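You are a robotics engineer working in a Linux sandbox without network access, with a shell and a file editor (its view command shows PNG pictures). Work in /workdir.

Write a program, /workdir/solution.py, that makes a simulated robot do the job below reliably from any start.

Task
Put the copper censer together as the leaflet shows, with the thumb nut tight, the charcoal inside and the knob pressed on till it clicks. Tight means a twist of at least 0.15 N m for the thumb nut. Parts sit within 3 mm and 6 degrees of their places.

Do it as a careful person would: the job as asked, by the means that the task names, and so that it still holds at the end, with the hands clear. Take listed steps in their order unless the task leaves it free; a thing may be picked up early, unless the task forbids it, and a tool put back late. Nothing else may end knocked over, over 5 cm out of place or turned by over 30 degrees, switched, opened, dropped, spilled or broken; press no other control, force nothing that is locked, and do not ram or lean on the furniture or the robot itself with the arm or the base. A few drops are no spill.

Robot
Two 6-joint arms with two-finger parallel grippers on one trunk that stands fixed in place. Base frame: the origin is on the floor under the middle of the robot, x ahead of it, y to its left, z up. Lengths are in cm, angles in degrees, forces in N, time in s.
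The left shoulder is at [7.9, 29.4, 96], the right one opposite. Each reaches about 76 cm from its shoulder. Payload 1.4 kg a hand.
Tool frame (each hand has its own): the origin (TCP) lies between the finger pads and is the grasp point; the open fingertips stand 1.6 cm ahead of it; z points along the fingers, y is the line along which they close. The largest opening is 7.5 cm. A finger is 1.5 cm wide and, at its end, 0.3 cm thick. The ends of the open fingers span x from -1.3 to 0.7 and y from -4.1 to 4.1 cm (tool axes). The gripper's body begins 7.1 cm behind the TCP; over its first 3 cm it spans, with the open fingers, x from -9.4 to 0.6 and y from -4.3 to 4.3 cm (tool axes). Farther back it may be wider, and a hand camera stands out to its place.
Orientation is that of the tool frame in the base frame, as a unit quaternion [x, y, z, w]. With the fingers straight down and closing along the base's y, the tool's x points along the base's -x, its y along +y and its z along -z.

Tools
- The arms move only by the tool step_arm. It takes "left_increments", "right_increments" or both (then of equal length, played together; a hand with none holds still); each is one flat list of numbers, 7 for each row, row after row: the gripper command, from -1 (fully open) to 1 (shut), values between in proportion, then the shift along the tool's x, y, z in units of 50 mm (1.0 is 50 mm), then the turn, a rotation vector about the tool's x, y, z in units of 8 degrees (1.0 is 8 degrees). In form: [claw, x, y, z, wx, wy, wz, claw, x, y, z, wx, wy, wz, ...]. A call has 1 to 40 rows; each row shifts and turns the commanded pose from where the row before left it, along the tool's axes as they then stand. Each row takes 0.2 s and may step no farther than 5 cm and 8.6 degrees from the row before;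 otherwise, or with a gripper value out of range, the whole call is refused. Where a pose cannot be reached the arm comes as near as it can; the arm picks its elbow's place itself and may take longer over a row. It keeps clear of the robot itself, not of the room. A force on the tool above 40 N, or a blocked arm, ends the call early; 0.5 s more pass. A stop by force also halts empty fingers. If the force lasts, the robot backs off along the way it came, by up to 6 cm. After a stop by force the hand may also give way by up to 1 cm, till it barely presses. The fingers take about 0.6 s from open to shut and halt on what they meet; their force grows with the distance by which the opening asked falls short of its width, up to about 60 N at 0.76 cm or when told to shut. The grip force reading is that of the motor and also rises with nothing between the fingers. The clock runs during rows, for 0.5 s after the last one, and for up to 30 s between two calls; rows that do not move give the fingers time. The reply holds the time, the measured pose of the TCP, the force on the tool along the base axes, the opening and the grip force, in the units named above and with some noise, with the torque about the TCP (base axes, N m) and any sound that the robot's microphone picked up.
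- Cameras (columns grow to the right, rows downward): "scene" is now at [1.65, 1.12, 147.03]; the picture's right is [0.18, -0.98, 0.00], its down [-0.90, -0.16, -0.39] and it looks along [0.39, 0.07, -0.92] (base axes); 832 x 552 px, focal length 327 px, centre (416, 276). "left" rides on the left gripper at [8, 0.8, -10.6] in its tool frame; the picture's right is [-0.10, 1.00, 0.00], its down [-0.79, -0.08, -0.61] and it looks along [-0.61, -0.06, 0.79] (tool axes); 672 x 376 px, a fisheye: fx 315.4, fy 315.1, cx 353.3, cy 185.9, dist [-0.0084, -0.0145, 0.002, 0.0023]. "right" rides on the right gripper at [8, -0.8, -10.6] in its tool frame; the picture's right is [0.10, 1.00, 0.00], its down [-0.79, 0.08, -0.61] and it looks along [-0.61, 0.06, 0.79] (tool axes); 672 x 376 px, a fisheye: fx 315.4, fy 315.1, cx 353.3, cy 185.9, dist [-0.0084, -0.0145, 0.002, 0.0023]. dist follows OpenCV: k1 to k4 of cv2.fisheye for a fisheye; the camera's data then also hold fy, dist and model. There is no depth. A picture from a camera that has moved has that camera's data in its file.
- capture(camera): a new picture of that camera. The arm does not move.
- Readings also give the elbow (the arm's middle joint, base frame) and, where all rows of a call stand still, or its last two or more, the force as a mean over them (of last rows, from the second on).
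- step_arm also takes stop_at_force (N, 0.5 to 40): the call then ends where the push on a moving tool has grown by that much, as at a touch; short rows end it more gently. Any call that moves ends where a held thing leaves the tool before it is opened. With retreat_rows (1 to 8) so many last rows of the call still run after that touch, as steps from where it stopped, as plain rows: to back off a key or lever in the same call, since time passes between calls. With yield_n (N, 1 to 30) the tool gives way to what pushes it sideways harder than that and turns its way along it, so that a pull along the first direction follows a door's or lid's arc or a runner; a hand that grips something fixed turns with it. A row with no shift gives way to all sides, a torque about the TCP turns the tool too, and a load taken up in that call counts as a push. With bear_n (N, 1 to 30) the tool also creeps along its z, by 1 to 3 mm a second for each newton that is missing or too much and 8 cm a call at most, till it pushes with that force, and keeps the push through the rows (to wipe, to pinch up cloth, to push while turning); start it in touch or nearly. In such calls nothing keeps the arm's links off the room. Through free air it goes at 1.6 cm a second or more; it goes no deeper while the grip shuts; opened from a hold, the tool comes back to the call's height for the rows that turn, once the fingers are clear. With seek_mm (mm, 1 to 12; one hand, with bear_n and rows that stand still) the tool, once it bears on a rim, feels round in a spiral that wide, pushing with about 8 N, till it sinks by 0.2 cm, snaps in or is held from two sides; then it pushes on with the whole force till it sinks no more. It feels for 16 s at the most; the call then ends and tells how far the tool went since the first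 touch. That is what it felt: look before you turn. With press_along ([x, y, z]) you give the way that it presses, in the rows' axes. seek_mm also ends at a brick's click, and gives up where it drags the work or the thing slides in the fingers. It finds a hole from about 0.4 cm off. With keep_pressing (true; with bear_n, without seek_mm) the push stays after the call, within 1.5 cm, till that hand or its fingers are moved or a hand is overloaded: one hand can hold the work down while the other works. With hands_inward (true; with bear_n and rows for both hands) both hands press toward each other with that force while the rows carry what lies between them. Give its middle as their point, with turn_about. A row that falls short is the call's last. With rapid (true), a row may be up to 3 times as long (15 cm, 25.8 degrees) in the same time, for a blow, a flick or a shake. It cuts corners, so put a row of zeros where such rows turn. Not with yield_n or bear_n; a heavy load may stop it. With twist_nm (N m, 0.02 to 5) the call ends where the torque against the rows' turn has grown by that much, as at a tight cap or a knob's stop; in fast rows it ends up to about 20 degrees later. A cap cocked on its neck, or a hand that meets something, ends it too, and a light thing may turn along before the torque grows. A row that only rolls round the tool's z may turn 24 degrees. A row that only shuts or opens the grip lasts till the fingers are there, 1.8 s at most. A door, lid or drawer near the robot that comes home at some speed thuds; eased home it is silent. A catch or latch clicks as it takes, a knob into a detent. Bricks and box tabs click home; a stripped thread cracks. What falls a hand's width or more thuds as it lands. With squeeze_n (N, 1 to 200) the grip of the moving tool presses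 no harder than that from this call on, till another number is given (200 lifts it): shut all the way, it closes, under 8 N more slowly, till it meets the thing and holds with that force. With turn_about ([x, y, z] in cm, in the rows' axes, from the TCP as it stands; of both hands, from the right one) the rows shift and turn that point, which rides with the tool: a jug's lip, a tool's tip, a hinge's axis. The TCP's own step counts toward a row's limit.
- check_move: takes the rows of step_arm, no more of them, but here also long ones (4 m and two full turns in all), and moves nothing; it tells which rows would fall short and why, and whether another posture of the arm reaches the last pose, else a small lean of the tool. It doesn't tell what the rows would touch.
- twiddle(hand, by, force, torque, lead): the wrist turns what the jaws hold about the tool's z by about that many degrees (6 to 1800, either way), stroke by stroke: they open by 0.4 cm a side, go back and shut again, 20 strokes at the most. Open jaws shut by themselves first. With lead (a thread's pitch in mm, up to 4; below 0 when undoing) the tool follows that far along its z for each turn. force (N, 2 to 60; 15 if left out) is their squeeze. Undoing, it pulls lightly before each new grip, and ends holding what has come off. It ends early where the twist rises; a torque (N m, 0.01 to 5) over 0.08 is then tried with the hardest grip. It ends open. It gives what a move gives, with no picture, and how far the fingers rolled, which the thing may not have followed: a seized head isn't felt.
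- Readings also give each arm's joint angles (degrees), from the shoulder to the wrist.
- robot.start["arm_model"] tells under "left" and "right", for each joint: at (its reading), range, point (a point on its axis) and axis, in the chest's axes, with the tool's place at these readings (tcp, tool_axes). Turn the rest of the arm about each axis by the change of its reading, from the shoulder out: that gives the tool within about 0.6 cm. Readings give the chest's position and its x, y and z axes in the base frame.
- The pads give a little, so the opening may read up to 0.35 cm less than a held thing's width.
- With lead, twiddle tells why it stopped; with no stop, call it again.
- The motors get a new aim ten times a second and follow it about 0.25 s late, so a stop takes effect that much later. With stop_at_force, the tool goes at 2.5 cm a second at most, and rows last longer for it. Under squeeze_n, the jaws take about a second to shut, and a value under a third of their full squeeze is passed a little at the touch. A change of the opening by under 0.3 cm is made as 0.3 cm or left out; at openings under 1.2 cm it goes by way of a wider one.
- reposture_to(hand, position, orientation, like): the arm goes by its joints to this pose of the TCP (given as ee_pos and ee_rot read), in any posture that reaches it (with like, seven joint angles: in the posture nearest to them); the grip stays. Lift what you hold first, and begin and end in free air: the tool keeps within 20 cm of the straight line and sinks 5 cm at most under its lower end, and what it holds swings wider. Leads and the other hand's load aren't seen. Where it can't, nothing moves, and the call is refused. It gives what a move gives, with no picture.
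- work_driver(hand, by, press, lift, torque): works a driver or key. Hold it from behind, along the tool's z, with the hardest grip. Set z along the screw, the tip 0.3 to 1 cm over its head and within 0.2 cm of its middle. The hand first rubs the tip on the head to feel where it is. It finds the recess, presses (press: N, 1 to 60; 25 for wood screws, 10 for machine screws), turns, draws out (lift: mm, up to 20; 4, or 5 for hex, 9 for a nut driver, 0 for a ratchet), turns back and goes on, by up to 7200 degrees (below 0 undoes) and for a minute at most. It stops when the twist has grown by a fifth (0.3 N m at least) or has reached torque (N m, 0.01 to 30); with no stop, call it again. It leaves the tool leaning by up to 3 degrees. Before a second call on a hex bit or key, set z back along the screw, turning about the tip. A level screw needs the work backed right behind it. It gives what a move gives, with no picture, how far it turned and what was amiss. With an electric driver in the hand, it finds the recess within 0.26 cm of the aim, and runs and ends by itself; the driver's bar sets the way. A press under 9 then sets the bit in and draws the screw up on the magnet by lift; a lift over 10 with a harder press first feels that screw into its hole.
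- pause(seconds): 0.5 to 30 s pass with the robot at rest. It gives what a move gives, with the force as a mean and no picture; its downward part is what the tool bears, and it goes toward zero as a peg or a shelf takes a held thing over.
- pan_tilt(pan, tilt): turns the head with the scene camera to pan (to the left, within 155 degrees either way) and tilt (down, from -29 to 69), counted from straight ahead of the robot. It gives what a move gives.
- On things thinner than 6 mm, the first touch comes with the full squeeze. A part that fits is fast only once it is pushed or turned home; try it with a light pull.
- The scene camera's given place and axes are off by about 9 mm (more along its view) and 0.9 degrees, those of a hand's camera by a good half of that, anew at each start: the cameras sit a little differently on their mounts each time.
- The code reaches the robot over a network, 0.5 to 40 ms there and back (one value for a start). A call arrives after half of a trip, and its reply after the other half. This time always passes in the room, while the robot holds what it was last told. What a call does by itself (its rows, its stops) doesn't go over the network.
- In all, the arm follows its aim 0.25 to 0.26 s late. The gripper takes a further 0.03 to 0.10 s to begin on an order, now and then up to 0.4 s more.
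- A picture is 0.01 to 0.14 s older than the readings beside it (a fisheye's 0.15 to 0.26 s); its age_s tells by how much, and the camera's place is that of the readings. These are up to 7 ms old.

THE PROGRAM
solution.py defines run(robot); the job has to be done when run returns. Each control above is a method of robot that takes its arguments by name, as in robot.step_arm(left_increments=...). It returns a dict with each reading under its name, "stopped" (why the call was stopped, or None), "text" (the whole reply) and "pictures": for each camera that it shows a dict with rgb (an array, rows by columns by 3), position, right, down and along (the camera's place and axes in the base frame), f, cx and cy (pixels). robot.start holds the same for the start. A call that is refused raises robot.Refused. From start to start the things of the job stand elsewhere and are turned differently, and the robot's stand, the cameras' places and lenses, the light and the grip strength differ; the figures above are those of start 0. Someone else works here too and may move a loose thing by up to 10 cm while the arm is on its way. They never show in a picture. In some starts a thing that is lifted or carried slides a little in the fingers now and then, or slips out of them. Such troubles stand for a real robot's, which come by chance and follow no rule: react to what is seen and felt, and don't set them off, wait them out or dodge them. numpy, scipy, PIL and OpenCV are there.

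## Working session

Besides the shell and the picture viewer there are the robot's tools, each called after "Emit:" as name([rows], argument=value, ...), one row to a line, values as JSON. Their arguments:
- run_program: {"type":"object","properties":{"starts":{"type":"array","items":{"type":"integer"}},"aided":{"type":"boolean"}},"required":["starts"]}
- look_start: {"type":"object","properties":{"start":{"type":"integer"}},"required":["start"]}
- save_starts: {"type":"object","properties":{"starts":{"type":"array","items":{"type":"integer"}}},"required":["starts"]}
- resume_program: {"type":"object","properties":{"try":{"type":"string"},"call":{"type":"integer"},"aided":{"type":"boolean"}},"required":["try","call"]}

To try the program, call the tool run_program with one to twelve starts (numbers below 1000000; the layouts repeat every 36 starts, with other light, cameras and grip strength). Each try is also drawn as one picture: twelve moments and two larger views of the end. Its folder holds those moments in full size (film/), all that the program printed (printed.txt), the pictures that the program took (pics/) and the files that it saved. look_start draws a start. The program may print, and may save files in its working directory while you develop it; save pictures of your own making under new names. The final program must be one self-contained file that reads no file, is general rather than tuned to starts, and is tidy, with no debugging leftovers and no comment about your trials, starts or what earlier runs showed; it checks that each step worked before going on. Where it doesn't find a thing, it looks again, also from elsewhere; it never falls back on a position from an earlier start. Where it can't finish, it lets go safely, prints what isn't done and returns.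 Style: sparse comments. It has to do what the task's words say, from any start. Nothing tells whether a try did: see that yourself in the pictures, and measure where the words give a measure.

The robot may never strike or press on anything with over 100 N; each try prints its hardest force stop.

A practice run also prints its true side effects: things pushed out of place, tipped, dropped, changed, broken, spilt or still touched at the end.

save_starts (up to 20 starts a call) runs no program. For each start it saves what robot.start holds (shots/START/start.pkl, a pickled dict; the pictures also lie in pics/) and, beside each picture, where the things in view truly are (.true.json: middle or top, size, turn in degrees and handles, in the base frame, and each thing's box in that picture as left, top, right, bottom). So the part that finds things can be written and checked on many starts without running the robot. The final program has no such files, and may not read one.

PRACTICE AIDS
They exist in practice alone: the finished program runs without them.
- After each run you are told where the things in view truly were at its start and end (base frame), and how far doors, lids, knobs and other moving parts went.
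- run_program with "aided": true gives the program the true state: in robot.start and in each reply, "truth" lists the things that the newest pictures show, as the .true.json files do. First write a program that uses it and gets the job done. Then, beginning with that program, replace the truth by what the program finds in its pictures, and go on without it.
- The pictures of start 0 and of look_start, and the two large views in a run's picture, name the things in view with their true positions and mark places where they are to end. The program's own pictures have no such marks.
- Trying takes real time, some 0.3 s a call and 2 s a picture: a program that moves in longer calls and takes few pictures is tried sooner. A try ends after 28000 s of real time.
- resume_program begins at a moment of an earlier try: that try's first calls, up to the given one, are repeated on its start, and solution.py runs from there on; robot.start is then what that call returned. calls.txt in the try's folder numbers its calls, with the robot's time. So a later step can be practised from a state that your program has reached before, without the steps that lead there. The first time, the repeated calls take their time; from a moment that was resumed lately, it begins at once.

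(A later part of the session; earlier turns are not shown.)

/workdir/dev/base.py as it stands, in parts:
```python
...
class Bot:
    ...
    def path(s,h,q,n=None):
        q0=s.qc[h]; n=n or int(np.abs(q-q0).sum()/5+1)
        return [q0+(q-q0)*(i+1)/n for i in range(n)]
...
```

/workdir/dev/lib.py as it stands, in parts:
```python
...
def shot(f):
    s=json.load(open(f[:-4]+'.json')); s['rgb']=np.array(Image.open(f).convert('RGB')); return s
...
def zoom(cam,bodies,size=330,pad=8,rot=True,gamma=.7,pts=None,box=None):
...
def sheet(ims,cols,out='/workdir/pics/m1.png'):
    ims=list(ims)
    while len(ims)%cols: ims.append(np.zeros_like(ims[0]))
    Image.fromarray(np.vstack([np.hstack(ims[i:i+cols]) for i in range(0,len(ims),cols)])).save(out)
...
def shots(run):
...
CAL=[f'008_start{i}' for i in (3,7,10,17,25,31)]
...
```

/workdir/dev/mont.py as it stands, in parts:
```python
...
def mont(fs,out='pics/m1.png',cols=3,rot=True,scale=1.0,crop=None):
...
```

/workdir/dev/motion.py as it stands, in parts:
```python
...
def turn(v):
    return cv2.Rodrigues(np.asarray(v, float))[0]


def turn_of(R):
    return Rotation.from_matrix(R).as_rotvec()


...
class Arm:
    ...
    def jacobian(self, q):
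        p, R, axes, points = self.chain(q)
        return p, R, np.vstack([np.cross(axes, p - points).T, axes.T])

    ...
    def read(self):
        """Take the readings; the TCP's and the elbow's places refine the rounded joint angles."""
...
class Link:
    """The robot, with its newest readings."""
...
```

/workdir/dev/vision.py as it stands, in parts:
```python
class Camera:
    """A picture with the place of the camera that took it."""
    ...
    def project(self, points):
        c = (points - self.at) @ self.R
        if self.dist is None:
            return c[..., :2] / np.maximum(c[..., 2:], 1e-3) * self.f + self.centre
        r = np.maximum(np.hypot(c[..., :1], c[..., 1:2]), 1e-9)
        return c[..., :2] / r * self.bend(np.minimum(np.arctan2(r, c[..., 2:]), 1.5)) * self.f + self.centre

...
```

```bash
cd /workdir; ls runs/008_start3 runs/008_start3/pics | head -80; ls runs/007_start0 runs/007_start0/pics | head -60; cat dev/x1.py; cat dev/plot.py dev/mont.py
```

```text
runs/008_start3:
calls.txt
film
film.png
log.pkl
pics
printed.txt
solution.py

runs/008_start3/pics:
000_left.json
000_left.png
000_right.json
000_right.png
000_scene.json
000_scene.png
006_scene.json
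006_scene.png
009_left.json
009_left.png
011_left.json
011_left.png
013_left.json
013_left.png
016_left.json
016_left.png
018_left.json
018_left.png
021_left.json
021_left.png
023_left.json
023_left.png
026_left.json
026_left.png
028_left.json
028_left.png
031_left.json
031_left.png
033_left.json
033_left.png
036_left.json
036_left.png
039_left.json
039_left.png
042_left.json
042_left.png
045_left.json
045_left.png
051_right.json
051_right.png
053_right.json
053_right.png
055_right.json
055_right.png
058_right.json
058_right.png
060_right.json
060_right.png
063_right.json
063_right.png
065_right.json
065_right.png
068_right.json
068_right.png
070_right.json
070_right.png
073_right.json
073_right.png
075_right.json
075_right.png
078_right.json
078_right.png
080_right.json
080_right.png
083_right.json
083_right.png
087_right.json
087_right.png
090_scene.json
090_scene.png
runs/007_start0:
calls.txt
film
film.png
log.pkl
pics
printed.txt
solution.py

runs/007_start0/pics:
000_left.json
000_left.png
000_right.json
000_right.png
000_scene.json
000_scene.png
007_right.json
007_right.png
008_scene.json
008_scene.png
010_right.json
010_right.png
018_left.json
018_left.png
021_left.json
021_left.png
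026_right.json
026_right.png
029_right.json
029_right.png
030_left.json
030_left.png
046_left.json
046_left.png
049_left.json
049_left.png
054_right.json
054_right.png
057_right.json
057_right.png
058_left.json
058_left.png
074_left.json
074_left.png
076_left.json
076_left.png
081_right.json
081_right.png
084_right.json
084_right.png
085_left.json
085_left.png
100_right.json
100_right.png
102_right.json
102_right.png
107_left.json
107_left.png
109_left.json
109_left.png

def run(robot):
    try: run1(robot)
    finally: savelog()
def run1(robot):
    L = Link(robot); l, r = L.arms
    T = {k: np.array(t['centre']) for k, t in truth(robot.start).items()}
    def mv(a, p, yaw, lean, **k):
        p = np.array(p, float); R = attitude(a.heading(p) if yaw is None else yaw, lean)
        a.go(p, R, **k); print(a.name, p, 'err', a.p-p, np.degrees(turn_of(a.R@R.T)), 'sag', a.sag)
    def show(a, o, lo=2):
        s = a.side
        mv(a, [38, 0, 94], -s*45, 15)
        d = np.array([1, s, 0])/2**.5
        c = np.array([38, 0, 94-lo])
        for lean, dist, dz in ((53, 6, 0), (80, 5, -2.5)):
            mv(o, c-d*dist+[0, 0, dz], s*45, lean)
            L.call('capture', camera=o.name); print('pic', len(LOG))
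        L.call('capture', camera=a.name)
        mv(o, c-d*16, s*45, 40)
    mv(l, [30, 12, 98], None, 15); mv(r, [28, -12, 98], None, 30)
    mv(l, [36, 2, 96], 0, 10)
    mv(r, [36, -14, 100], 80, 53); L.call('capture', camera='right'); L.call('capture', camera='scene')
    mv(r, [36, -5, 96], 80, 53); L.call('capture', camera='right')
    mv(r, [28, -14, 98], None, 30)
    for n, z, w, sq in (('stem', 3.6, 5, 20), ('dish', 1.9, 7.5, 20), ('knob', 2.2, 5, 20), ('nut', 1.9, 5, 20), ('pan', 3.2, 7.5, 20), ('lid', 6.0, 5, 40)):
        p = np.r_[T[n][:2], TABLE+z]
        a, o = (l, r) if p[1] > 0 else (r, l)
        lean = 15 if np.linalg.norm(p[:2]-a.base) < 50 else 28
        a.grip(w); mv(a, [*p[:2], 90], None, lean); mv(a, p+[0, 0, 2], None, lean); mv(a, p, None, lean, step=.7)
        L.call('capture', camera=a.name)
        a.grip(0, sq, 6); print(n, 'width', a.width, L.state[a.name+'_gripper_force'])
        t = truth(L.call('capture', camera=a.name))[n]; print(t)
        mv(a, [*p[:2], 90], None, lean)
        show(a, o, 1)
        mv(a, [*p[:2], 90], None, lean); mv(a, p+[0, 0, 2], None, lean); mv(a, p, None, lean, step=.7)
        a.grip(w); mv(a, [*p[:2], 90], None, lean); mv(a, [28, a.side*16, 98], None, 20)
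import numpy as np, cv2
COL=[(255,0,0),(0,140,0),(0,0,255),(200,0,200),(0,160,200),(160,160,0),(0,0,0),(120,120,120)]
def panel(series,title='',w=330,h=260,line=True):
    im=np.full((h,w,3),255,np.uint8)
    X=np.concatenate([np.asarray(s[0],float) for s in series]);Y=np.concatenate([np.asarray(s[1],float) for s in series])
    x0,x1,y0,y1=np.nanmin(X),np.nanmax(X)+1e-9,np.nanmin(Y),np.nanmax(Y)+1e-9
    f=lambda x,y:(int(40+(x-x0)/(x1-x0)*(w-50)),int(h-20-(y-y0)/(y1-y0)*(h-40)))
    for v in np.linspace(y0,y1,5):
        cv2.line(im,f(x0,v),f(x1,v),(225,225,225)); cv2.putText(im,f'{v:.2f}',(0,f(x0,v)[1]+3),0,.35,(0,0,0))
    for v in np.linspace(x0,x1,5):
        cv2.line(im,f(v,y0),f(v,y1),(225,225,225)); cv2.putText(im,f'{v:.1f}',(f(v,y0)[0]-14,h-5),0,.35,(0,0,0))
    for k,(x,y) in enumerate(series):
        P=[f(a,b) for a,b in zip(x,y) if np.isfinite(a+b)]
        for i,p in enumerate(P):
            cv2.circle(im,p,2,COL[k%8],-1)
            if i and line: cv2.line(im,P[i-1],p,COL[k%8],1,cv2.LINE_AA)
    cv2.putText(im,title,(45,13),0,.45,(0,0,0)); return im
def grid(ps,cols,out):
    while len(ps)%cols: ps.append(np.full_like(ps[0],255))
    cv2.imwrite(out,np.vstack([np.hstack(ps[i:i+cols]) for i in range(0,len(ps),cols)]))
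import sys,glob
from PIL import Image, ImageDraw
def mont(fs,out='pics/m1.png',cols=3,rot=True,scale=1.0,crop=None):
    ims=[]
    for f in fs:
        im=Image.open(f).convert('RGB')
        if crop: im=im.crop(crop)
        if rot and 'scene' not in f: im=im.rotate(180)
        if scale!=1: im=im.resize((int(im.width*scale),int(im.height*scale)),Image.LANCZOS)
        ImageDraw.Draw(im).text((3,3),f.split('/')[-1],fill=(255,255,0))
        ims.append(im)
    w=max(i.width for i in ims);h=max(i.height for i in ims)
    W=Image.new('RGB',(w*min(cols,len(ims)),h*((len(ims)+cols-1)//cols)))
    for k,i in enumerate(ims): W.paste(i,((k%cols)*w,(k//cols)*h))
    W.save(out)
if __name__=='__main__':
    mont(sys.argv[1:],rot=False)
```

View /workdir/start0/pics/000_scene.png

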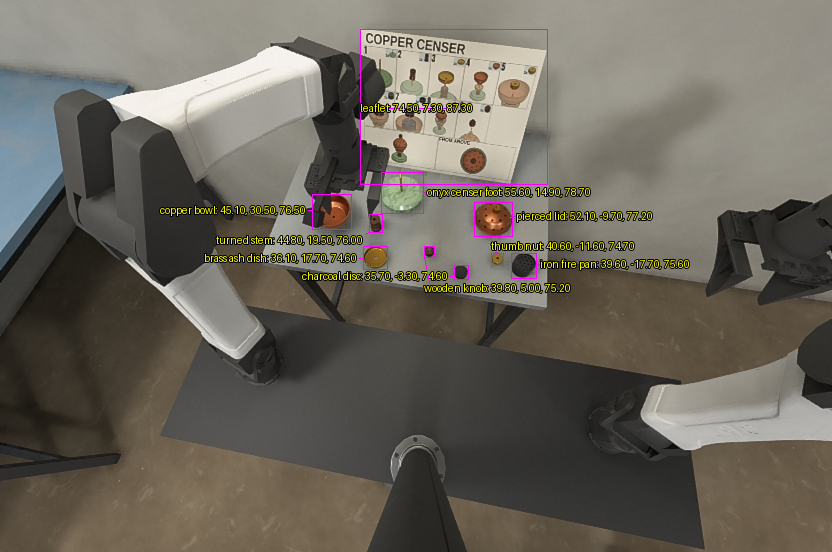

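```bash
cd /workdir; python3 -c "
import sys; sys.path.insert(0,'dev')
from mont import mont
d='runs/007_start0/pics/'
mont([d+x+'.png' for x in ['018_left','021_left','026_right','029_right','074_left','076_left']],cols=2)
"; ls runs/007_start0/pics | tail -32 | grep png
```

```text
085_left.png
100_right.png
102_right.png
107_left.png
109_left.png
110_right.png
125_right.png
127_right.png
132_left.png
134_left.png
135_right.png
149_right.png
151_right.png
156_left.png
158_left.png
159_right.png
```

View /workdir/pics/m1.png

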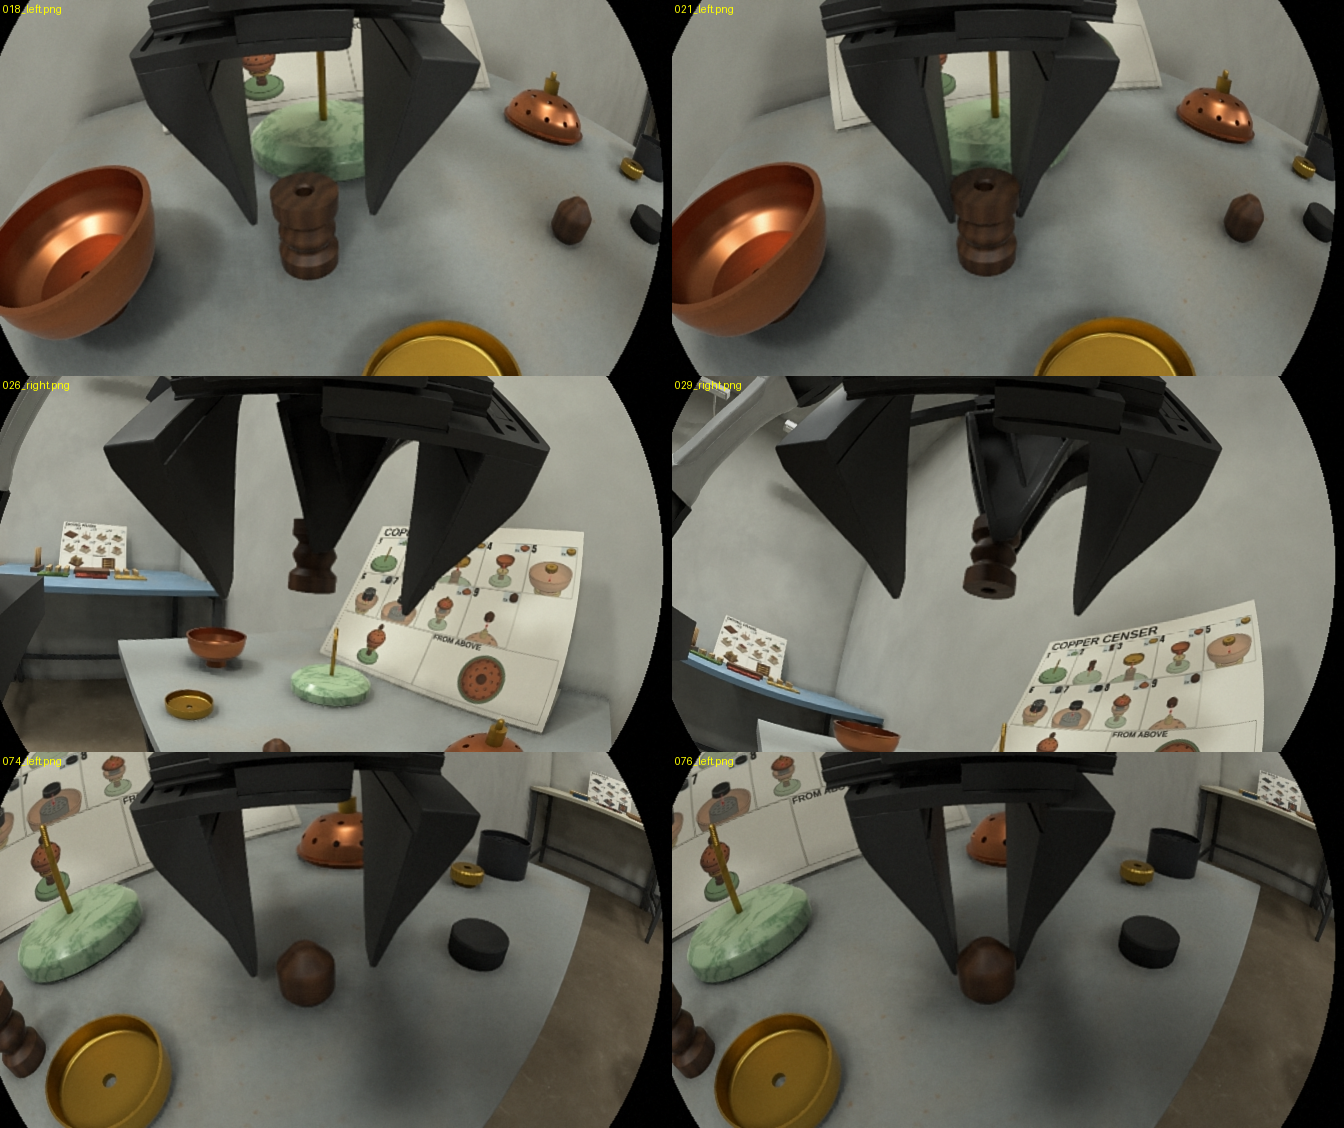

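```bash
cd /workdir; cat > /tmp/a.py <<'E'
exec(open('/workdir/dev/lib.py').read())
S=shots('008_start3')
ims=[]
for l in (S[2],S[3],S[4]):
    cam=Camera(shot(l['file'])); a=l['arms'][l['cam']]
    print(l['file'],a['w'],(cam.at-a['p'])@a['R'], (a['R'].T@cam.R).T.round(3), cam.f, cam.centre)
    im=(255*(cam.rgb/255)**.5).astype(np.uint8)[::-1,::-1][0:250,70:570]
    im=cv2.resize(im,None,fx=2.4,fy=2.4,interpolation=cv2.INTER_CUBIC)
    ims.append(im)
sheet([ims[0],ims[2]],1)
print(S[0]['reply']['truth'][0])
E
python3 /tmp/a.py
```

```text
/workdir/runs/008_start3/pics/011_left.png 0.0 [  7.96   0.84 -10.59] [[-0.1   0.99 -0.  ]
 [-0.79 -0.08 -0.61]
 [-0.61 -0.06  0.79]] [315.4 315.1] [353.3 185.9]
/workdir/runs/008_start3/pics/013_left.png 2.99 [  7.95   0.84 -10.59] [[-0.1   0.99  0.  ]
 [-0.79 -0.08 -0.61]
 [-0.61 -0.06  0.79]] [315.4 315.1] [353.3 185.9]
/workdir/runs/008_start3/pics/016_left.png 7.49 [  7.95   0.84 -10.59] [[-0.1   0.99  0.  ]
 [-0.79 -0.08 -0.61]
 [-0.61 -0.06  0.79]] [315.4 315.1] [353.3 185.9]
{'name': 'onyx censer foot', 'centre': [36.1, -10.6, 78.7], 'size': [11.2, 11.2, 9.3], 'yaw': -33.0, 'tilt': 0, 'foot_top_z': [74.0, 83.3]}
```

View /workdir/pics/m1.png

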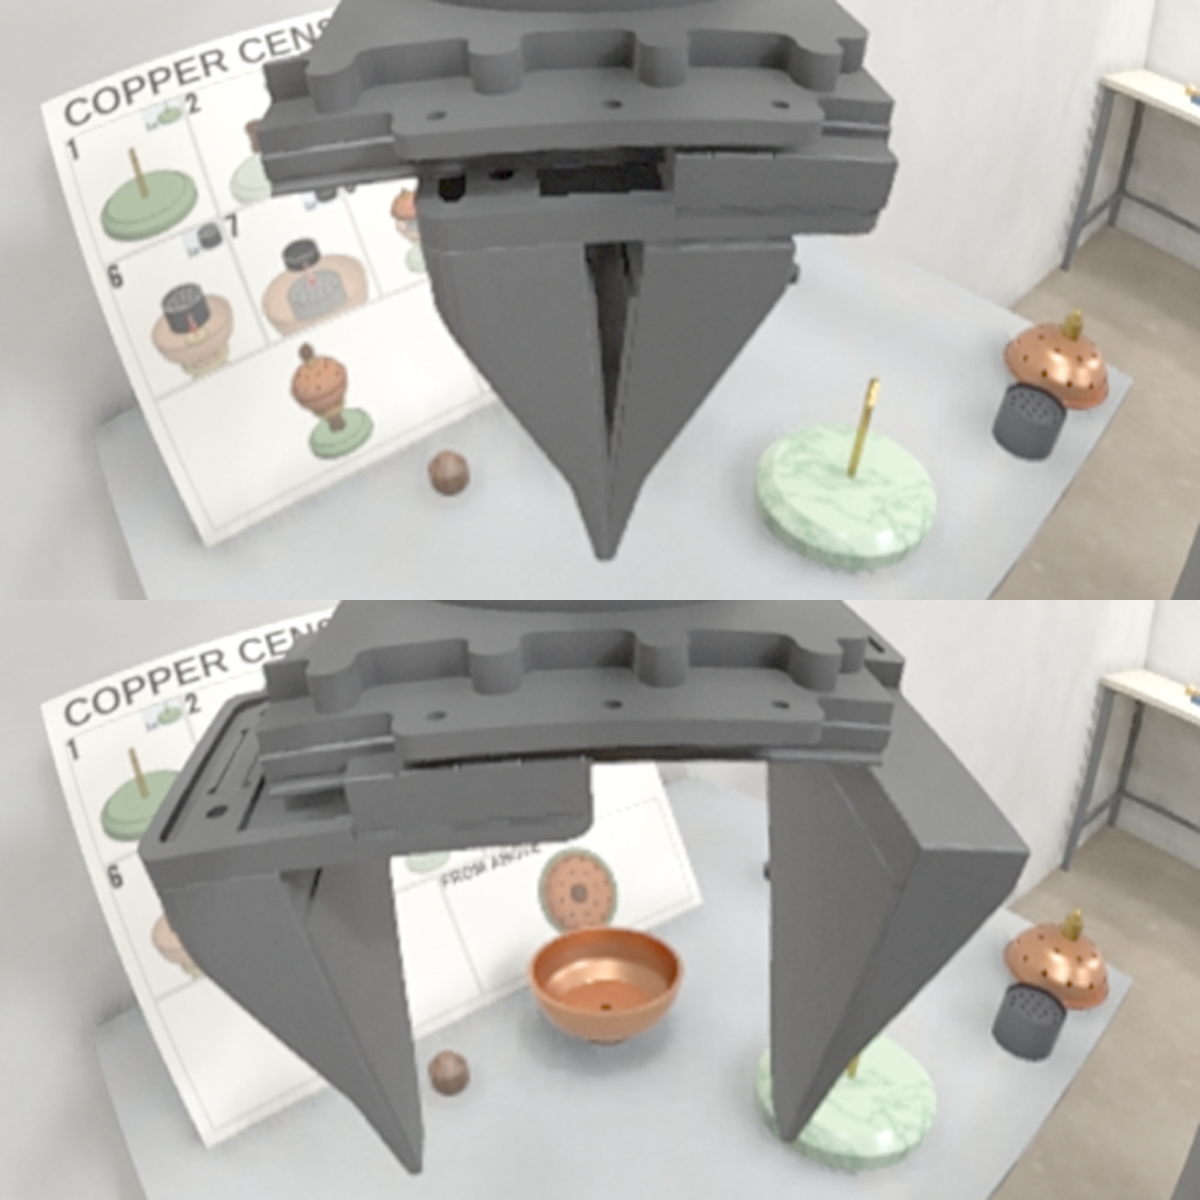

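```bash
cd /workdir; cat > /tmp/a.py <<'E'
exec(open('/workdir/dev/lib.py').read())
from scipy.optimize import least_squares
from scipy import ndimage as ni
# nominal mounts
for st in range(0,36,5):
    s=pickle.load(open(f'shots/{st}/start.pkl','rb'))
    for h in ('left','right'):
        c=Camera(s['pictures'][h]); R=Rotation.from_quat(s[h+'_ee_rot']).as_matrix()
        print(st,h,(c.at-s[h+'_ee_pos'])@R,(R.T@c.R).T[2],c.f,c.centre,c.size, s[h+'_gripper_width'])
E
python3 /tmp/a.py
```

```text
0 left [  8.01   0.77 -10.62] [-0.61 -0.06  0.79] [315.4 315.1] [353.3 185.9] [672 376] 7.49
0 right [  7.95  -0.82 -10.67] [-0.61  0.06  0.79] [315.4 315.1] [353.3 185.9] [672 376] 7.49
5 left [  8.07   0.75 -10.61] [-0.61 -0.06  0.79] [315.4 315.1] [353.3 185.9] [672 376] 7.52
5 right [  7.95  -0.84 -10.69] [-0.61  0.06  0.79] [315.4 315.1] [353.3 185.9] [672 376] 7.52
10 left [  7.92   0.82 -10.59] [-0.61 -0.06  0.79] [315.4 315.1] [353.3 185.9] [672 376] 7.5
10 right [  8.01  -0.74 -10.67] [-0.61  0.06  0.79] [315.4 315.1] [353.3 185.9] [672 376] 7.5
15 left [  7.95   0.76 -10.58] [-0.61 -0.06  0.79] [315.4 315.1] [353.3 185.9] [672 376] 7.49
15 right [  7.93  -0.75 -10.69] [-0.61  0.06  0.79] [315.4 315.1] [353.3 185.9] [672 376] 7.49
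20 left [  7.88   0.79 -10.6 ] [-0.61 -0.06  0.79] [315.4 315.1] [353.3 185.9] [672 376] 7.5
20 right [  7.92  -0.76 -10.66] [-0.61  0.06  0.79] [315.4 315.1] [353.3 185.9] [672 376] 7.5
25 left [  7.99   0.84 -10.6 ] [-0.61 -0.06  0.79] [315.4 315.1] [353.3 185.9] [672 376] 7.5
25 right [  7.97  -0.77 -10.66] [-0.61  0.06  0.79] [315.4 315.1] [353.3 185.9] [672 376] 7.5
30 left [  7.97   0.84 -10.59] [-0.61 -0.06  0.79] [315.4 315.1] [353.3 185.9] [672 376] 7.51
30 right [  8.01  -0.8  -10.66] [-0.61  0.06  0.79] [315.4 315.1] [353.3 185.9] [672 376] 7.51
35 left [  7.87   0.8  -10.59] [-0.61 -0.06  0.79] [315.4 315.1] [353.3 185.9] [672 376] 7.51
35 right [  7.94  -0.73 -10.69] [-0.61  0.06  0.79] [315.4 315.1] [353.3 185.9] [672 376] 7.51
```

```bash
cd /workdir; cat > dev/fingfit.py <<'E'
exec(open('/workdir/dev/lib.py').read())
from scipy.optimize import least_squares
from scipy import ndimage as ni
sets=[]
for run in CAL:
    S=shots(run)
    for h in ('left','right'):
        L=[l for l in S if l['cam']==h][1:4]; V=[]
        for l in L:
            cam=Camera(shot(l['file'])); a=l['arms'][h]
            cam.at=(cam.at-a['p'])@a['R']; cam.R=a['R'].T@cam.R; cam.at0=cam.at.copy(); cam.R0=cam.R.copy()
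            g=cv2.resize(cam.rgb.mean(2),None,fx=4,fy=4,interpolation=cv2.INTER_CUBIC)
            lo=ni.minimum_filter(g,21); hi=ni.maximum_filter(g,21)
            ref=np.percentile(cam.rgb.mean(2)[330:370,300:400],50)
            m=np.where(hi-lo>30,g<(lo+hi)/2,g<2*ref)&(lo<2*ref)
            cam.sd=((ni.distance_transform_edt(~m)-.5)*~m-(ni.distance_transform_edt(m)-.5)*m).astype(np.float32)/4
            cam.w=a['w']; V.append(cam)
        sets.append(V)
print(len(sets))
# vertices for +y finger at w=0: outer polyline (tip, kink, upper), inner far polyline (tip, upper)
def pts(P,cam):
    out=[]
    for s in (1,-1):
        V=P*[1,s,1]+[0,s*cam.w/2,0]
        def seg(i,j,n,a=.08,b=.92): return V[i]+np.linspace(a,b,n)[:,None]*(V[j]-V[i])
        out+=[seg(0,1,10),seg(1,2,20)]
        if cam.w>5: out+=[seg(3,4,20)]
        out+=[seg(0,5,4,.35,.65) if cam.w>1 else seg(0,5,4,.5,1.)]
    return np.vstack(out)
P0=np.array([[.2,.3,1.6],[.7,.55,0],[2.,2.3,-4],[-.6,0,1.6],[-2,0.2,-4],[.2,0,1.6]])
def unpack(x):
    P=P0+x[:18].reshape(6,3); P[5]=[P[0,0],0,P[0,2]]; return P,x[18:].reshape(-1,6)
def res(x):
    P,D=unpack(x); r=[]
    for V,d in zip(sets,D):
        for cam in V:
            cam.at=cam.at0+d[:3]; cam.R=turn(d[3:])@cam.R0
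            uv=cam.project(pts(P,cam)); r.append(ni.map_coordinates(cam.sd,((uv+.5)*4-.5).T[::-1],order=1,mode='nearest'))
    return np.r_[np.concatenate(r),(D[:,:3]/.3).ravel()*.5,(D[:,3:]/.006).ravel()*.5,x[:18]*np.array([.3,.3,3,.3,.3,.3,.3,.3,3,.3,3,3,.3,1,3,1,1,1])]
x=np.zeros(18+6*len(sets))
for fs in (8,2,.7):
    x=least_squares(res,x,loss='cauchy' if fs<5 else 'soft_l1',f_scale=fs,x_scale=np.r_[np.ones(18),np.tile([1,1,1,.05,.05,.05],len(sets))],diff_step=None,max_nfev=40).x
    P,D=unpack(x); r=res(x); print(fs,np.median(np.abs(r)),np.percentile(np.abs(r),90))
print(P); print(np.c_[D[:,:3],np.degrees(D[:,3:])]); print(D.mean(0),D.std(0))
pickle.dump((P,D),open('dev/fing.pkl','wb'))
ims=[]
for V in sets[:3]:
    for cam in V: ims.append(zoom(cam,[],size=440,pts=cam.project(pts(P,cam)),box=(353,250,130),gamma=.5))
sheet(ims,3)
E
time python3 dev/fingfit.py
```

```text
12
8 1.6573843359947205 5.739672660827643
2 0.5003253221511841 1.489930558204651
0.7 0.37882182002067566 1.6163154840469363
[[ 1.2   0.18  1.58]
 [ 1.22  0.62 -1.02]
 [ 1.23  1.34 -2.82]
 [ 0.06 -0.14  1.5 ]
 [-3.63  0.09 -2.35]
 [ 1.2   0.    1.58]]
[[ 0.58  0.08 -0.88  0.03  0.14  0.05]
 [ 0.32  0.02  0.69  0.83  0.46  0.16]
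 [-0.22 -0.04  0.47  0.09  0.42  0.29]
 [ 0.15  0.39  0.32 -0.06  0.    0.55]
 [ 0.13 -0.4   0.62 -0.12 -0.46  0.11]
 [ 0.73 -0.41 -0.57  0.19 -0.33  0.18]
 [ 0.21  0.5   0.21 -0.13  0.65 -0.21]
 [ 0.02 -0.17  0.41 -0.16  0.45  0.46]
 [-0.74  0.19  0.64 -0.29  0.28  0.19]
 [ 0.54  0.12  0.61 -0.35  0.74 -0.2 ]
 [ 0.44  0.17  0.45 -0.32 -0.21  0.06]
 [ 0.82 -0.48 -0.49 -0.82 -0.15  0.36]]
[ 0.25 -0.    0.21 -0.    0.    0.  ] [0.41 0.3  0.52 0.01 0.01 0.  ]
real	1m13.761s
user	1m23.200s
sys	0m2.392s
```

View /workdir/pics/m1.png

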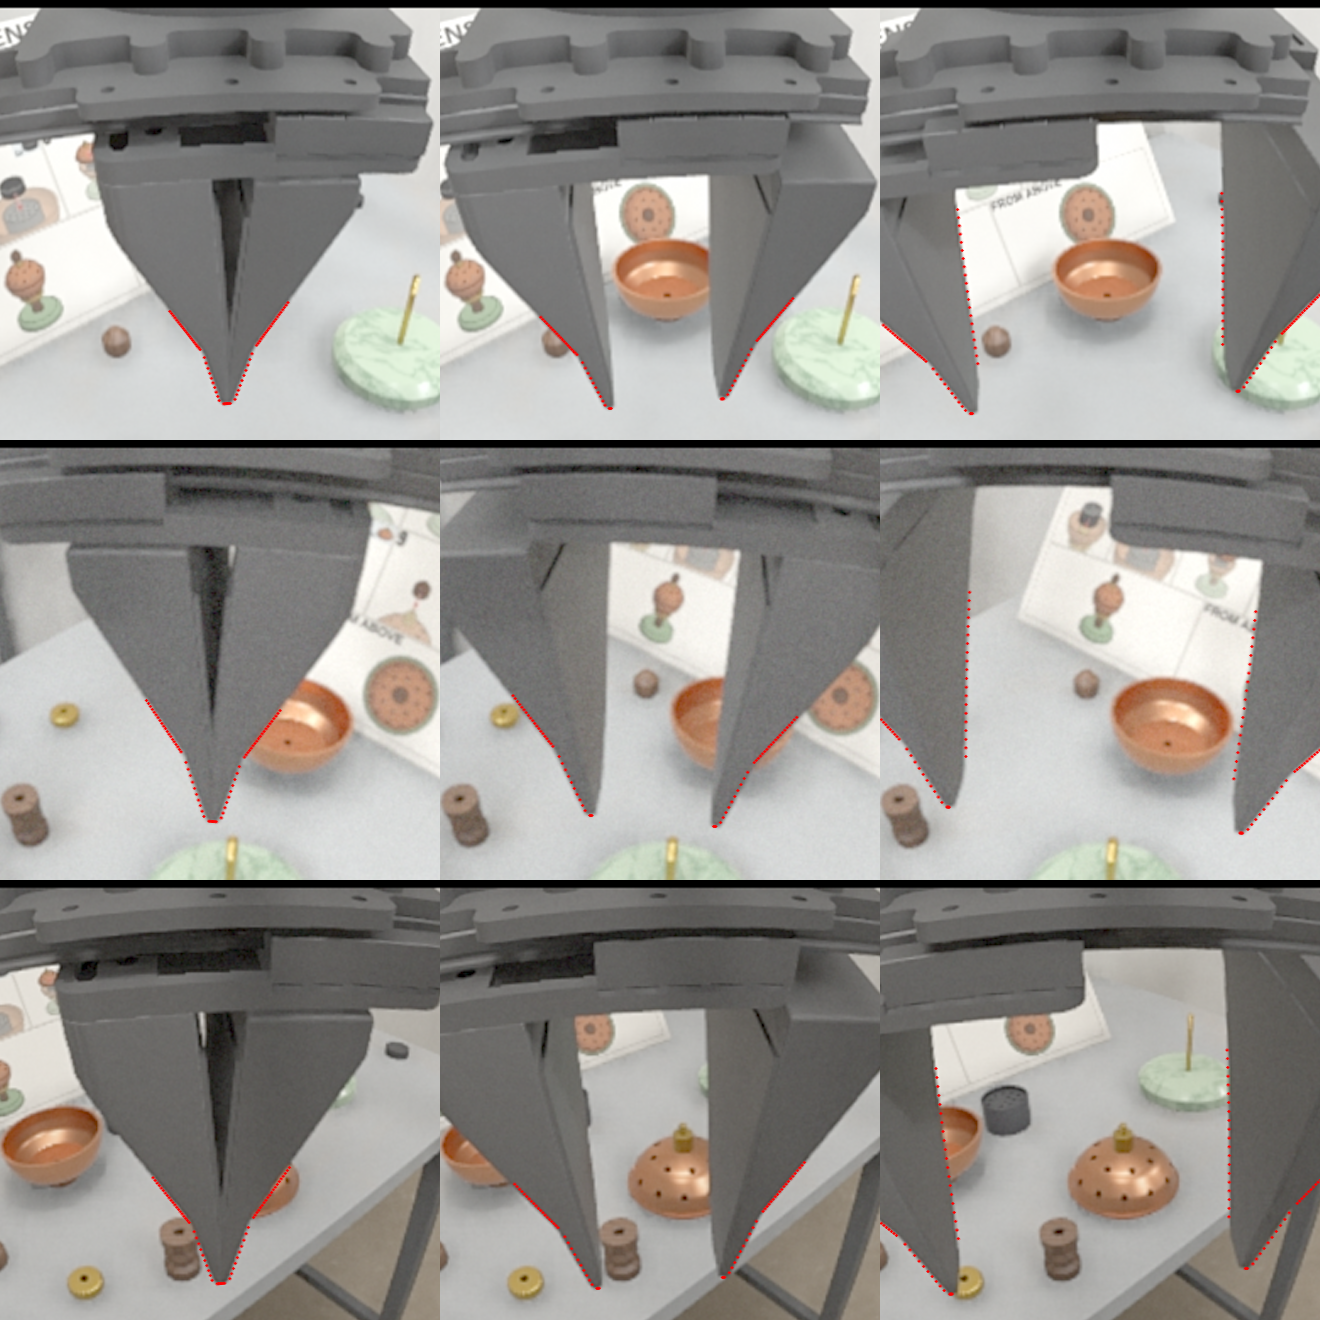

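```bash
cd /workdir; cat > /tmp/a.py <<'E'
exec(open('/workdir/dev/lib.py').read())
C=pickle.load(open('dev/cal.pkl','rb'))
print(type(C),len(C)); c=C[0] if isinstance(C,list) else list(C.items())[0]
print(c if not isinstance(c,dict) else {k:(v if np.size(v)<10 else type(v)) for k,v in c.items()})
s=pickle.load(open('shots/3/start.pkl','rb')); print(s['arm_model']['left']); print(s['arm_model']['right'])
E
python3 /tmp/a.py
```

```text
<class 'list'> 134
{'run': '008_start3', 'file': '/workdir/runs/008_start3/pics/009_left.png', 'cam': 'left', 'grey': array([201.24, 206.08, 205.99], dtype=float32), 'at0': array([ 22.35,  19.99, 104.79]), 'R0': array([[ 0.63,  0.52,  0.58],
       [ 0.78, -0.44, -0.45],
       [ 0.02,  0.73, -0.68]]), 'at': array([ 21.84,  20.55, 105.8 ]), 'R': array([[ 0.65,  0.49,  0.58],
       [ 0.76, -0.44, -0.48],
       [ 0.02,  0.75, -0.66]]), 'T': {'foot': array([ 36.1, -10.6,  74. ]), 'stem': array([32.2,  4.8, 74. ]), 'dish': array([34.1, 18.5, 74. ]), 'bowl': array([51.1, -4.7, 74. ]), 'pan': array([ 30.3, -26.3,  74. ]), 'disc': array([ 56.6, -30.5,  74. ]), 'lid': array([ 31.5, -36.9,  74. ]), 'nut': array([41.9, 12.6, 74. ]), 'knob': array([53.5,  6. , 74. ])}, 'n': np.float64(221.39850684792827), 'rms': np.float64(0.2336508925849999), 'sd': array([0.04, 0.03, 0.05, 0.  , 0.  , 0.  ]), 'arm': {'q': array([ 33.97,   4.51, 104.5 ,  61.72,  90.29,   0.32]), 'aim': array([ 34.33,   5.2 , 103.35,  60.97,  91.  ,   0.98]), 'p': array([29.86, 14.01, 95.58]), 'R': array([[-0.82,  0.55,  0.14],
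       [ 0.55,  0.83, -0.09],
       [-0.16,  0.  , -0.99]]), 'w': 7.49}, 'k': 7, 'bias': 0, 'Tf': {'foot': array([ 36.13, -10.64,  74.  ]), 'stem': array([32.21,  4.82, 74.  ]), 'dish': array([34.1 , 18.52, 74.  ]), 'bowl': array([51.09, -4.71, 74.  ]), 'pan': array([ 30.3 , -26.31,  74.  ]), 'disc': array([ 56.6 , -30.52,  74.  ]), 'lid': array([ 31.51, -36.87,  74.  ]), 'nut': array([41.89, 12.63, 74.  ]), 'knob': array([53.48,  5.99, 74.  ])}}
{'at': [46.49, 21.0, 0.0, 83.41, 75.07, 90.59, 45.49], 'range': [[-148.0, 173.0], [-88.0, 118.0], [0.0, 0.0], [2.0, 175.0], [-88.0, 88.0], [2.0, 178.0], [-118.0, 118.0]], 'point': [[6.0, 30.0, -4.09], [7.38, 28.55, 0.0], [7.38, 28.55, 0.0], [13.89, 21.68, 24.65], [31.25, 3.39, 24.36], [34.02, 0.48, 17.0], [31.35, 3.35, 13.43]], 'axis': [[0.0, 0.0, -1.0], [0.7253, 0.6884, 0.0], [0.0, 0.0, 0.0], [0.7253, 0.6884, 0.0], [0.7253, 0.6884, 0.0], [0.6884, -0.7253, 0.009], [-0.0137, -0.0005, 0.9999]], 'slides': [False, False, False, False, False, False, False], 'tcp': [27.13, 3.43, 0.27], 'tool_axes': [[-0.9998, 0.0175, -0.0137], [0.0174, 0.9998, 0.0008], [0.0137, 0.0005, -0.9999]]}
{'at': [6.43, 1.38, 0.0, 94.26, 84.25, 89.9, 6.03], 'range': [[-148.0, 173.0], [-88.0, 118.0], [0.0, 0.0], [2.0, 175.0], [-88.0, 88.0], [2.0, 178.0], [-118.0, 118.0]], 'point': [[6.0, -30.0, -4.09], [7.99, -29.77, 0.0], [7.99, -29.77, 0.0], [8.62, -29.7, 26.39], [33.43, -26.91, 29.96], [37.37, -26.47, 22.56], [33.45, -26.9, 19.03]], 'axis': [[0.0, 0.0, 1.0], [-0.1119, 0.9937, 0.0], [0.0, 0.0, 0.0], [-0.1119, 0.9937, 0.0], [-0.1119, 0.9937, 0.0], [-0.9937, -0.1119, -0.0019], [0.0017, 0.0019, -1.0]], 'slides': [False, False, False, False, False, False, False], 'tcp': [29.07, -26.91, 5.92], 'tool_axes': [[-1.0, -0.007, -0.0018], [-0.007, 1.0, 0.0019], [0.0017,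 0.0019, -1.0]]}
```

```bash
cd /workdir; cat > dev/errmodel.py <<'E'
exec(open('/workdir/dev/lib.py').read())
from scipy.optimize import least_squares
C=pickle.load(open('dev/cal.pkl','rb')); P,D=pickle.load(open('dev/fing.pkl','rb'))
class FakeRobot:
    def __init__(s,st): s.start=pickle.load(open(f'shots/{st}/start.pkl','rb'))
allr=[]
for i,run in enumerate(CAL):
    L=Link(FakeRobot(int(run.split('start')[1])))
    for j,a in enumerate(L.arms):
        V=[c for c in C if c['run']==run and c['cam']==a.name and c['sd'][:3].max()<.2 and c['n']>80]
        d=D[2*i+j].copy(); d[:3]-=[.3,0,.1]
        rows=[];rhs=[];E=[]
        for c in V:
            q=c['arm']['q']; p,R,J=a.jacobian(q)
            m=(c['at0']-p)@R+d[:3]; Rm=turn(d[3:])@R.T@c['R0']
            Rt=c['R']@Rm.T; pt=c['at']-Rt@m
            e=np.r_[pt-p,turn_of(Rt@R.T)]; dq=np.degrees(np.linalg.solve(J,e))
            E.append(np.r_[e[:3],np.degrees(e[3:]),dq,q,np.sign(c['arm']['aim']-q)])
        E=np.array(E)
        if i<2:
            print(run,a.name); print(np.array2string(E[:,:18],precision=1,max_line_width=200,formatter={'float_kind':lambda x:'%6.2f'%x}))
        print(run,a.name,len(E),'mean',E[:,:12].mean(0),'\n      sd',E[:,:12].std(0))
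        allr.append(E)
pickle.dump(allr,open('/tmp/E.pkl','wb'))
E
python3 dev/errmodel.py
```

```text
008_start3 left
[[ -0.15  -0.15   0.38  -1.05  -1.30  -1.64   0.40  -1.69   0.94  -0.92  -0.34  -1.19  33.97   4.51 104.50  61.72  90.29   0.32]
 [ -0.15  -0.18   0.39  -0.98  -1.37  -1.67   0.50  -1.68   0.90  -0.91  -0.23  -1.15  34.02   4.57 104.36  61.71  90.42   0.30]
 [ -0.02  -0.02   0.41  -0.65  -1.11  -1.49   0.15  -1.40   1.43  -1.27  -0.08  -1.37  43.35  34.74  80.60  49.09  89.76  -0.20]
 [ -0.20  -0.32   0.14  -1.12  -0.67  -1.85   0.48  -1.61   2.42  -2.07  -0.37  -1.37  42.79  52.26  51.32  76.06  90.28   0.32]
 [ -0.25  -0.18   0.30  -1.05  -1.04  -1.91   0.43  -1.86   2.48  -2.08  -0.17  -1.49  38.63  48.50  58.74  72.83  89.59  46.03]
 [  0.03  -0.39   0.21  -1.00  -0.27  -1.39   0.22  -0.54   0.31  -0.70  -0.47  -1.17  47.52  48.20  59.31  72.59  90.38 -46.49]
 [ -0.39  -0.15   0.43  -0.15  -1.46  -2.05   0.69  -1.49   1.39  -1.06   0.11  -1.61  42.97  19.65  90.97  39.87  89.44   0.51]
 [ -0.32   0.12   0.53  -0.18  -1.53  -1.58   0.29  -1.82   1.73  -1.17  -0.13  -1.59  43.51  16.36 115.49   8.29  90.61  -0.08]
 [ -0.18   0.13   0.43  -0.20  -1.71  -1.56   0.32  -1.41   1.59  -1.34   0.17  -1.76  53.88  23.29 109.83   6.81  89.43   0.30]
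 [ -0.33  -0.17   0.52  -0.59  -1.20  -1.92   0.63  -1.73   1.40  -0.95  -0.18  -1.34  43.75  19.82 124.10  11.00  90.29  -0.38]
 [ -0.45   0.05   0.73   0.31  -1.75  -1.80   0.38  -3.19   1.83  -0.13  -0.18  -1.70  22.02   2.49 154.52 -16.51  89.50   0.50]
 [ -0.22   0.12   0.63  -0.37  -1.36  -1.56  -0.03  -2.07   1.92  -1.23  -0.46  -1.55  26.03  25.72 114.59  14.08  90.28  -0.42]]
008_start3 left 12 mean [-0.22 -0.1   0.42 -0.59 -1.23 -1.7   0.37 -1.71  1.53 -1.15 -0.19 -1.44] 
      sd [0.13 0.17 0.16 0.45 0.4  0.19 0.19 0.58 0.6  0.51 0.19 0.2 ]
008_start3 right
[[  0.21  -0.71   0.09  -2.26   1.17   2.04  -0.54   1.60  -1.92   2.59   0.78  -2.75  34.07   4.80 103.99  61.90  89.41   1.92]
 [  0.22  -0.73   0.10  -2.24   1.13   2.07  -0.57   1.54  -1.90   2.58   0.78  -2.81  34.10   4.91 103.74  61.91  89.38   1.89]
 [  0.41  -0.91   0.00  -2.77   0.83   2.00  -0.67   1.64  -2.85   3.69   0.70  -2.96  43.04  34.81  80.61  49.31  90.40  -0.28]
 [  0.51  -0.89   0.12  -2.59   1.08   2.29  -0.59   3.08  -5.50   4.99   1.13  -2.89  43.19  52.70  50.10  76.82  89.62   0.61]
 [  0.62  -0.72   0.19  -2.55   1.41   2.15  -0.76   2.83  -5.03   5.00   0.74  -2.90  47.40  48.86  60.14  72.01  90.47 -45.99]
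 [  0.30  -0.67   0.37  -2.34   1.06   2.79  -0.27   2.84  -5.77   5.25   1.17  -3.05  38.70  48.57  58.53  73.00  89.59  46.29]
 [  0.27  -0.96  -0.48  -3.16   0.73   1.73  -0.72   1.39  -1.61   2.90   0.36  -3.02  43.19  19.22  91.71  39.60  90.48   0.01]
 [  0.37  -1.02  -0.55  -3.53   0.29   1.42  -0.84   1.05  -1.45   3.08   0.36  -3.25  43.37  16.41 115.74   7.82  89.12  -0.31]
 [  0.18  -0.56   0.16  -2.12   1.34   2.59  -0.32   1.48  -2.33   3.11   0.52  -3.05  32.70  15.38 113.20  41.09  90.13   0.29]
 [  0.06  -0.49  -0.16  -2.66   1.46   2.17  -0.12   1.89  -3.39   4.11   0.50  -2.75  29.09  35.73  84.49  34.79  89.12  -0.29]
 [  0.06  -0.02   0.18  -0.96   2.04   2.49   0.51   1.59  -2.44   3.00   0.30  -2.06   8.63   8.28 137.10  24.91  90.19   0.27]
 [ -0.04   0.56  -0.22  -0.03   2.40   2.24   1.82   2.02  -1.50   1.78   0.44  -0.65 -15.30 -12.09 153.39  14.69  89.99   0.21]]
008_start3 right 12 mean [ 0.26 -0.59 -0.02 -2.27  1.25  2.16 -0.26  1.91 -2.97  3.51  0.65 -2.68] 
      sd [0.18 0.43 0.27 0.9  0.54 0.35 0.72 0.63 1.53 1.06 0.28 0.67]
008_start7 left
[[ -0.02  -0.10   0.25  -0.15  -0.86  -1.90   0.48  -0.71   0.20  -0.29   0.13  -1.46  33.99   4.24 104.95  61.48  90.51  -0.60]
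 [ -0.02  -0.14   0.27  -0.05  -0.89  -2.05   0.62  -0.65   0.07  -0.20   0.21  -1.49  33.89   4.31 104.73  61.51  90.58  -0.59]
 [  0.14   0.10   0.15   0.32  -1.15  -2.01   0.17  -0.58   0.63  -0.67   0.49  -2.05  43.11  35.18  79.73  49.57  89.79   0.41]
 [  0.14  -0.02  -0.02  -0.18  -0.49  -1.85   0.13  -0.33   0.57  -0.74   0.18  -1.72  43.26  52.41  50.27  76.57  90.61  -0.41]
 [ -0.07   0.01   0.07   0.03  -0.61  -2.36   0.35  -0.39   0.42  -0.48   0.43  -2.01  38.66  49.17  58.60  72.88  89.71  46.07]
 [ -0.24  -0.11   0.06   0.92  -1.47  -2.28   0.80  -0.60   0.81  -0.64   0.72  -2.12  42.91  19.50  90.19  40.50  89.72   0.39]
 [ -0.09   0.13   0.17   0.99  -1.53  -1.75   0.35  -0.69   0.76  -0.53   0.44  -2.21  43.48  16.02 115.78   7.89  90.93  -0.40]
 [ -0.03  -0.01   0.27   0.69  -1.19  -2.23   0.34  -0.75   0.77  -0.66   0.29  -2.23  32.55  38.14  93.66  22.89  90.10   0.22]
 [ -0.14  -0.02   0.41   1.09  -1.02  -1.88   0.27  -1.09   0.91  -0.56  -0.04  -2.07  13.50  22.89 127.39 -10.20  90.03  -0.53]
 [  0.05   0.32   0.27   0.88  -0.84  -2.01  -0.16  -0.88   1.17  -0.70  -0.12  -2.45  23.22  56.17  57.77  35.47  89.76   0.31]
 [ -0.04   0.18   0.37   1.00  -1.11  -1.71   0.01  -0.92   0.86  -0.59  -0.04  -2.18  23.90  30.20 114.65  -4.74  90.99  -0.40]
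 [ -0.12  -0.01   0.37   0.75  -0.83  -2.25   0.23  -1.11   1.32  -0.81  -0.01  -2.23  15.44  49.86  72.63  32.32  90.08   0.22]]
008_start7 left 12 mean [-0.04  0.03  0.22  0.52 -1.   -2.02  0.3  -0.73  0.71 -0.57  0.22 -2.02] 
      sd [0.11 0.13 0.13 0.47 0.3  0.21 0.25 0.23 0.35 0.17 0.25 0.29]
008_start7 right
[[ -0.41   0.15   0.33   1.41  -0.58  -3.01   0.05  -1.87   1.30  -0.80  -0.30   3.16  33.89   4.23 104.32  61.43  87.98   0.49]
 [ -0.39   0.15   0.32   1.35  -0.63  -2.98   0.06  -1.86   1.31  -0.84  -0.24   3.13  33.88   4.54 104.22  61.42  87.90   0.59]
 [ -0.49   0.02   0.11   1.51  -0.09  -3.05   0.05  -1.87   2.84  -2.02  -0.21   3.27  43.25  35.33  80.20  49.61  91.00   0.13]
 [ -0.54   0.26  -0.07   0.77  -0.74  -3.06   0.39  -2.40   4.36  -3.04  -0.00   3.44  42.75  51.79  51.09  76.10  89.81  -0.24]
 [ -0.62  -0.08  -0.04   1.00  -0.28  -3.50   0.10  -2.02   3.52  -2.41  -0.47   3.60  47.28  48.23  59.78  71.96  90.20 -45.70]
 [ -0.24   0.22  -0.01   0.39  -0.85  -2.93   0.27  -1.82   3.11  -2.22   0.20   3.20  38.62  48.22  59.95  72.32  89.60  46.09]
 [ -0.67   0.02   0.15   1.89   0.46  -2.48   0.25  -1.90   2.53  -1.58  -0.13   3.21  43.29  19.49  90.36  40.59  90.20  -0.21]
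 [ -0.83  -0.06   0.26   1.95   0.48  -1.66   0.40  -2.05   2.62  -1.58  -0.02   2.71  42.81  16.35 115.47   8.07  89.31   0.28]
 [ -0.37   0.20   0.45   2.25  -1.15  -2.31  -0.30  -2.19   2.85  -2.11  -1.00   2.70   8.34  33.73  87.98  32.88  90.28  -0.13]
 [ -0.29  -0.08   0.20   1.30  -0.68  -3.10  -0.28  -2.24   3.58  -2.63  -0.26   2.92  30.19  47.31  70.90  51.30  89.00   0.39]]
008_start7 right 10 mean [-0.49  0.08  0.17  1.38 -0.41 -2.81  0.1  -2.02  2.8  -1.92 -0.24  3.13] 
      sd [0.17 0.13 0.16 0.54 0.52 0.5  0.23 0.19 0.91 0.69 0.31 0.27]
008_start10 left 11 mean [-0.24  0.6  -0.08 -1.15  1.77  0.05 -1.36 -0.56  0.88  0.53 -2.45 -0.53] 
      sd [0.13 0.25 0.23 0.67 0.34 0.68 0.21 0.23 0.69 0.36 0.41 0.17]
008_start10 right 11 mean [-0.23  0.25  0.42  1.03 -1.63  0.76  0.51 -2.19  2.49 -2.25 -0.02 -0.29] 
      sd [0.17 0.13 0.14 0.28 0.3  0.2  0.28 0.2  0.8  0.64 0.27 0.28]
008_start17 left 12 mean [ 0.    0.54 -0.1   0.17  0.97  1.35 -0.88  0.18 -0.25  1.01 -0.35  0.74] 
      sd [0.15 0.2  0.15 0.59 0.26 0.44 0.26 0.37 0.59 0.37 0.42 0.22]
008_start17 right 13 mean [-0.26  0.95  0.5   1.   -4.58  2.35  2.15 -3.76  4.81 -5.44  1.7  -0.68] 
      sd [0.2  0.31 0.36 0.75 0.42 0.3  0.42 0.86 2.08 1.3  0.34 0.45]
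008_start25 left 8 mean [ 0.05  0.21  0.22  0.46 -0.17 -1.98 -0.15 -0.25 -0.31  0.63 -0.12 -2.2 ] 
      sd [0.08 0.11 0.07 0.34 0.16 0.28 0.21 0.26 0.32 0.14 0.24 0.08]
008_start25 right 11 mean [-0.24 -0.04  0.27 -0.66 -1.61 -2.53  0.84 -1.45  1.57 -0.99  2.35  2.96] 
      sd [0.19 0.17 0.08 0.59 0.58 0.31 0.14 0.23 0.37 0.14 0.18 0.2 ]
008_start31 left 11 mean [-0.09  0.4   0.1  -1.09  1.43 -1.49 -1.15  0.04 -0.47  1.18 -2.49 -2.09] 
      sd [0.07 0.21 0.18 0.76 0.5  0.53 0.25 0.34 0.72 0.6  0.33 0.24]
008_start31 right 11 mean [-0.17 -0.1   0.23  0.58 -0.78  0.71 -0.03 -1.47  1.85 -1.32 -0.36 -0.68] 
      sd [0.12 0.16 0.14 0.31 0.21 0.25 0.23 0.25 0.57 0.43 0.32 0.31]
```

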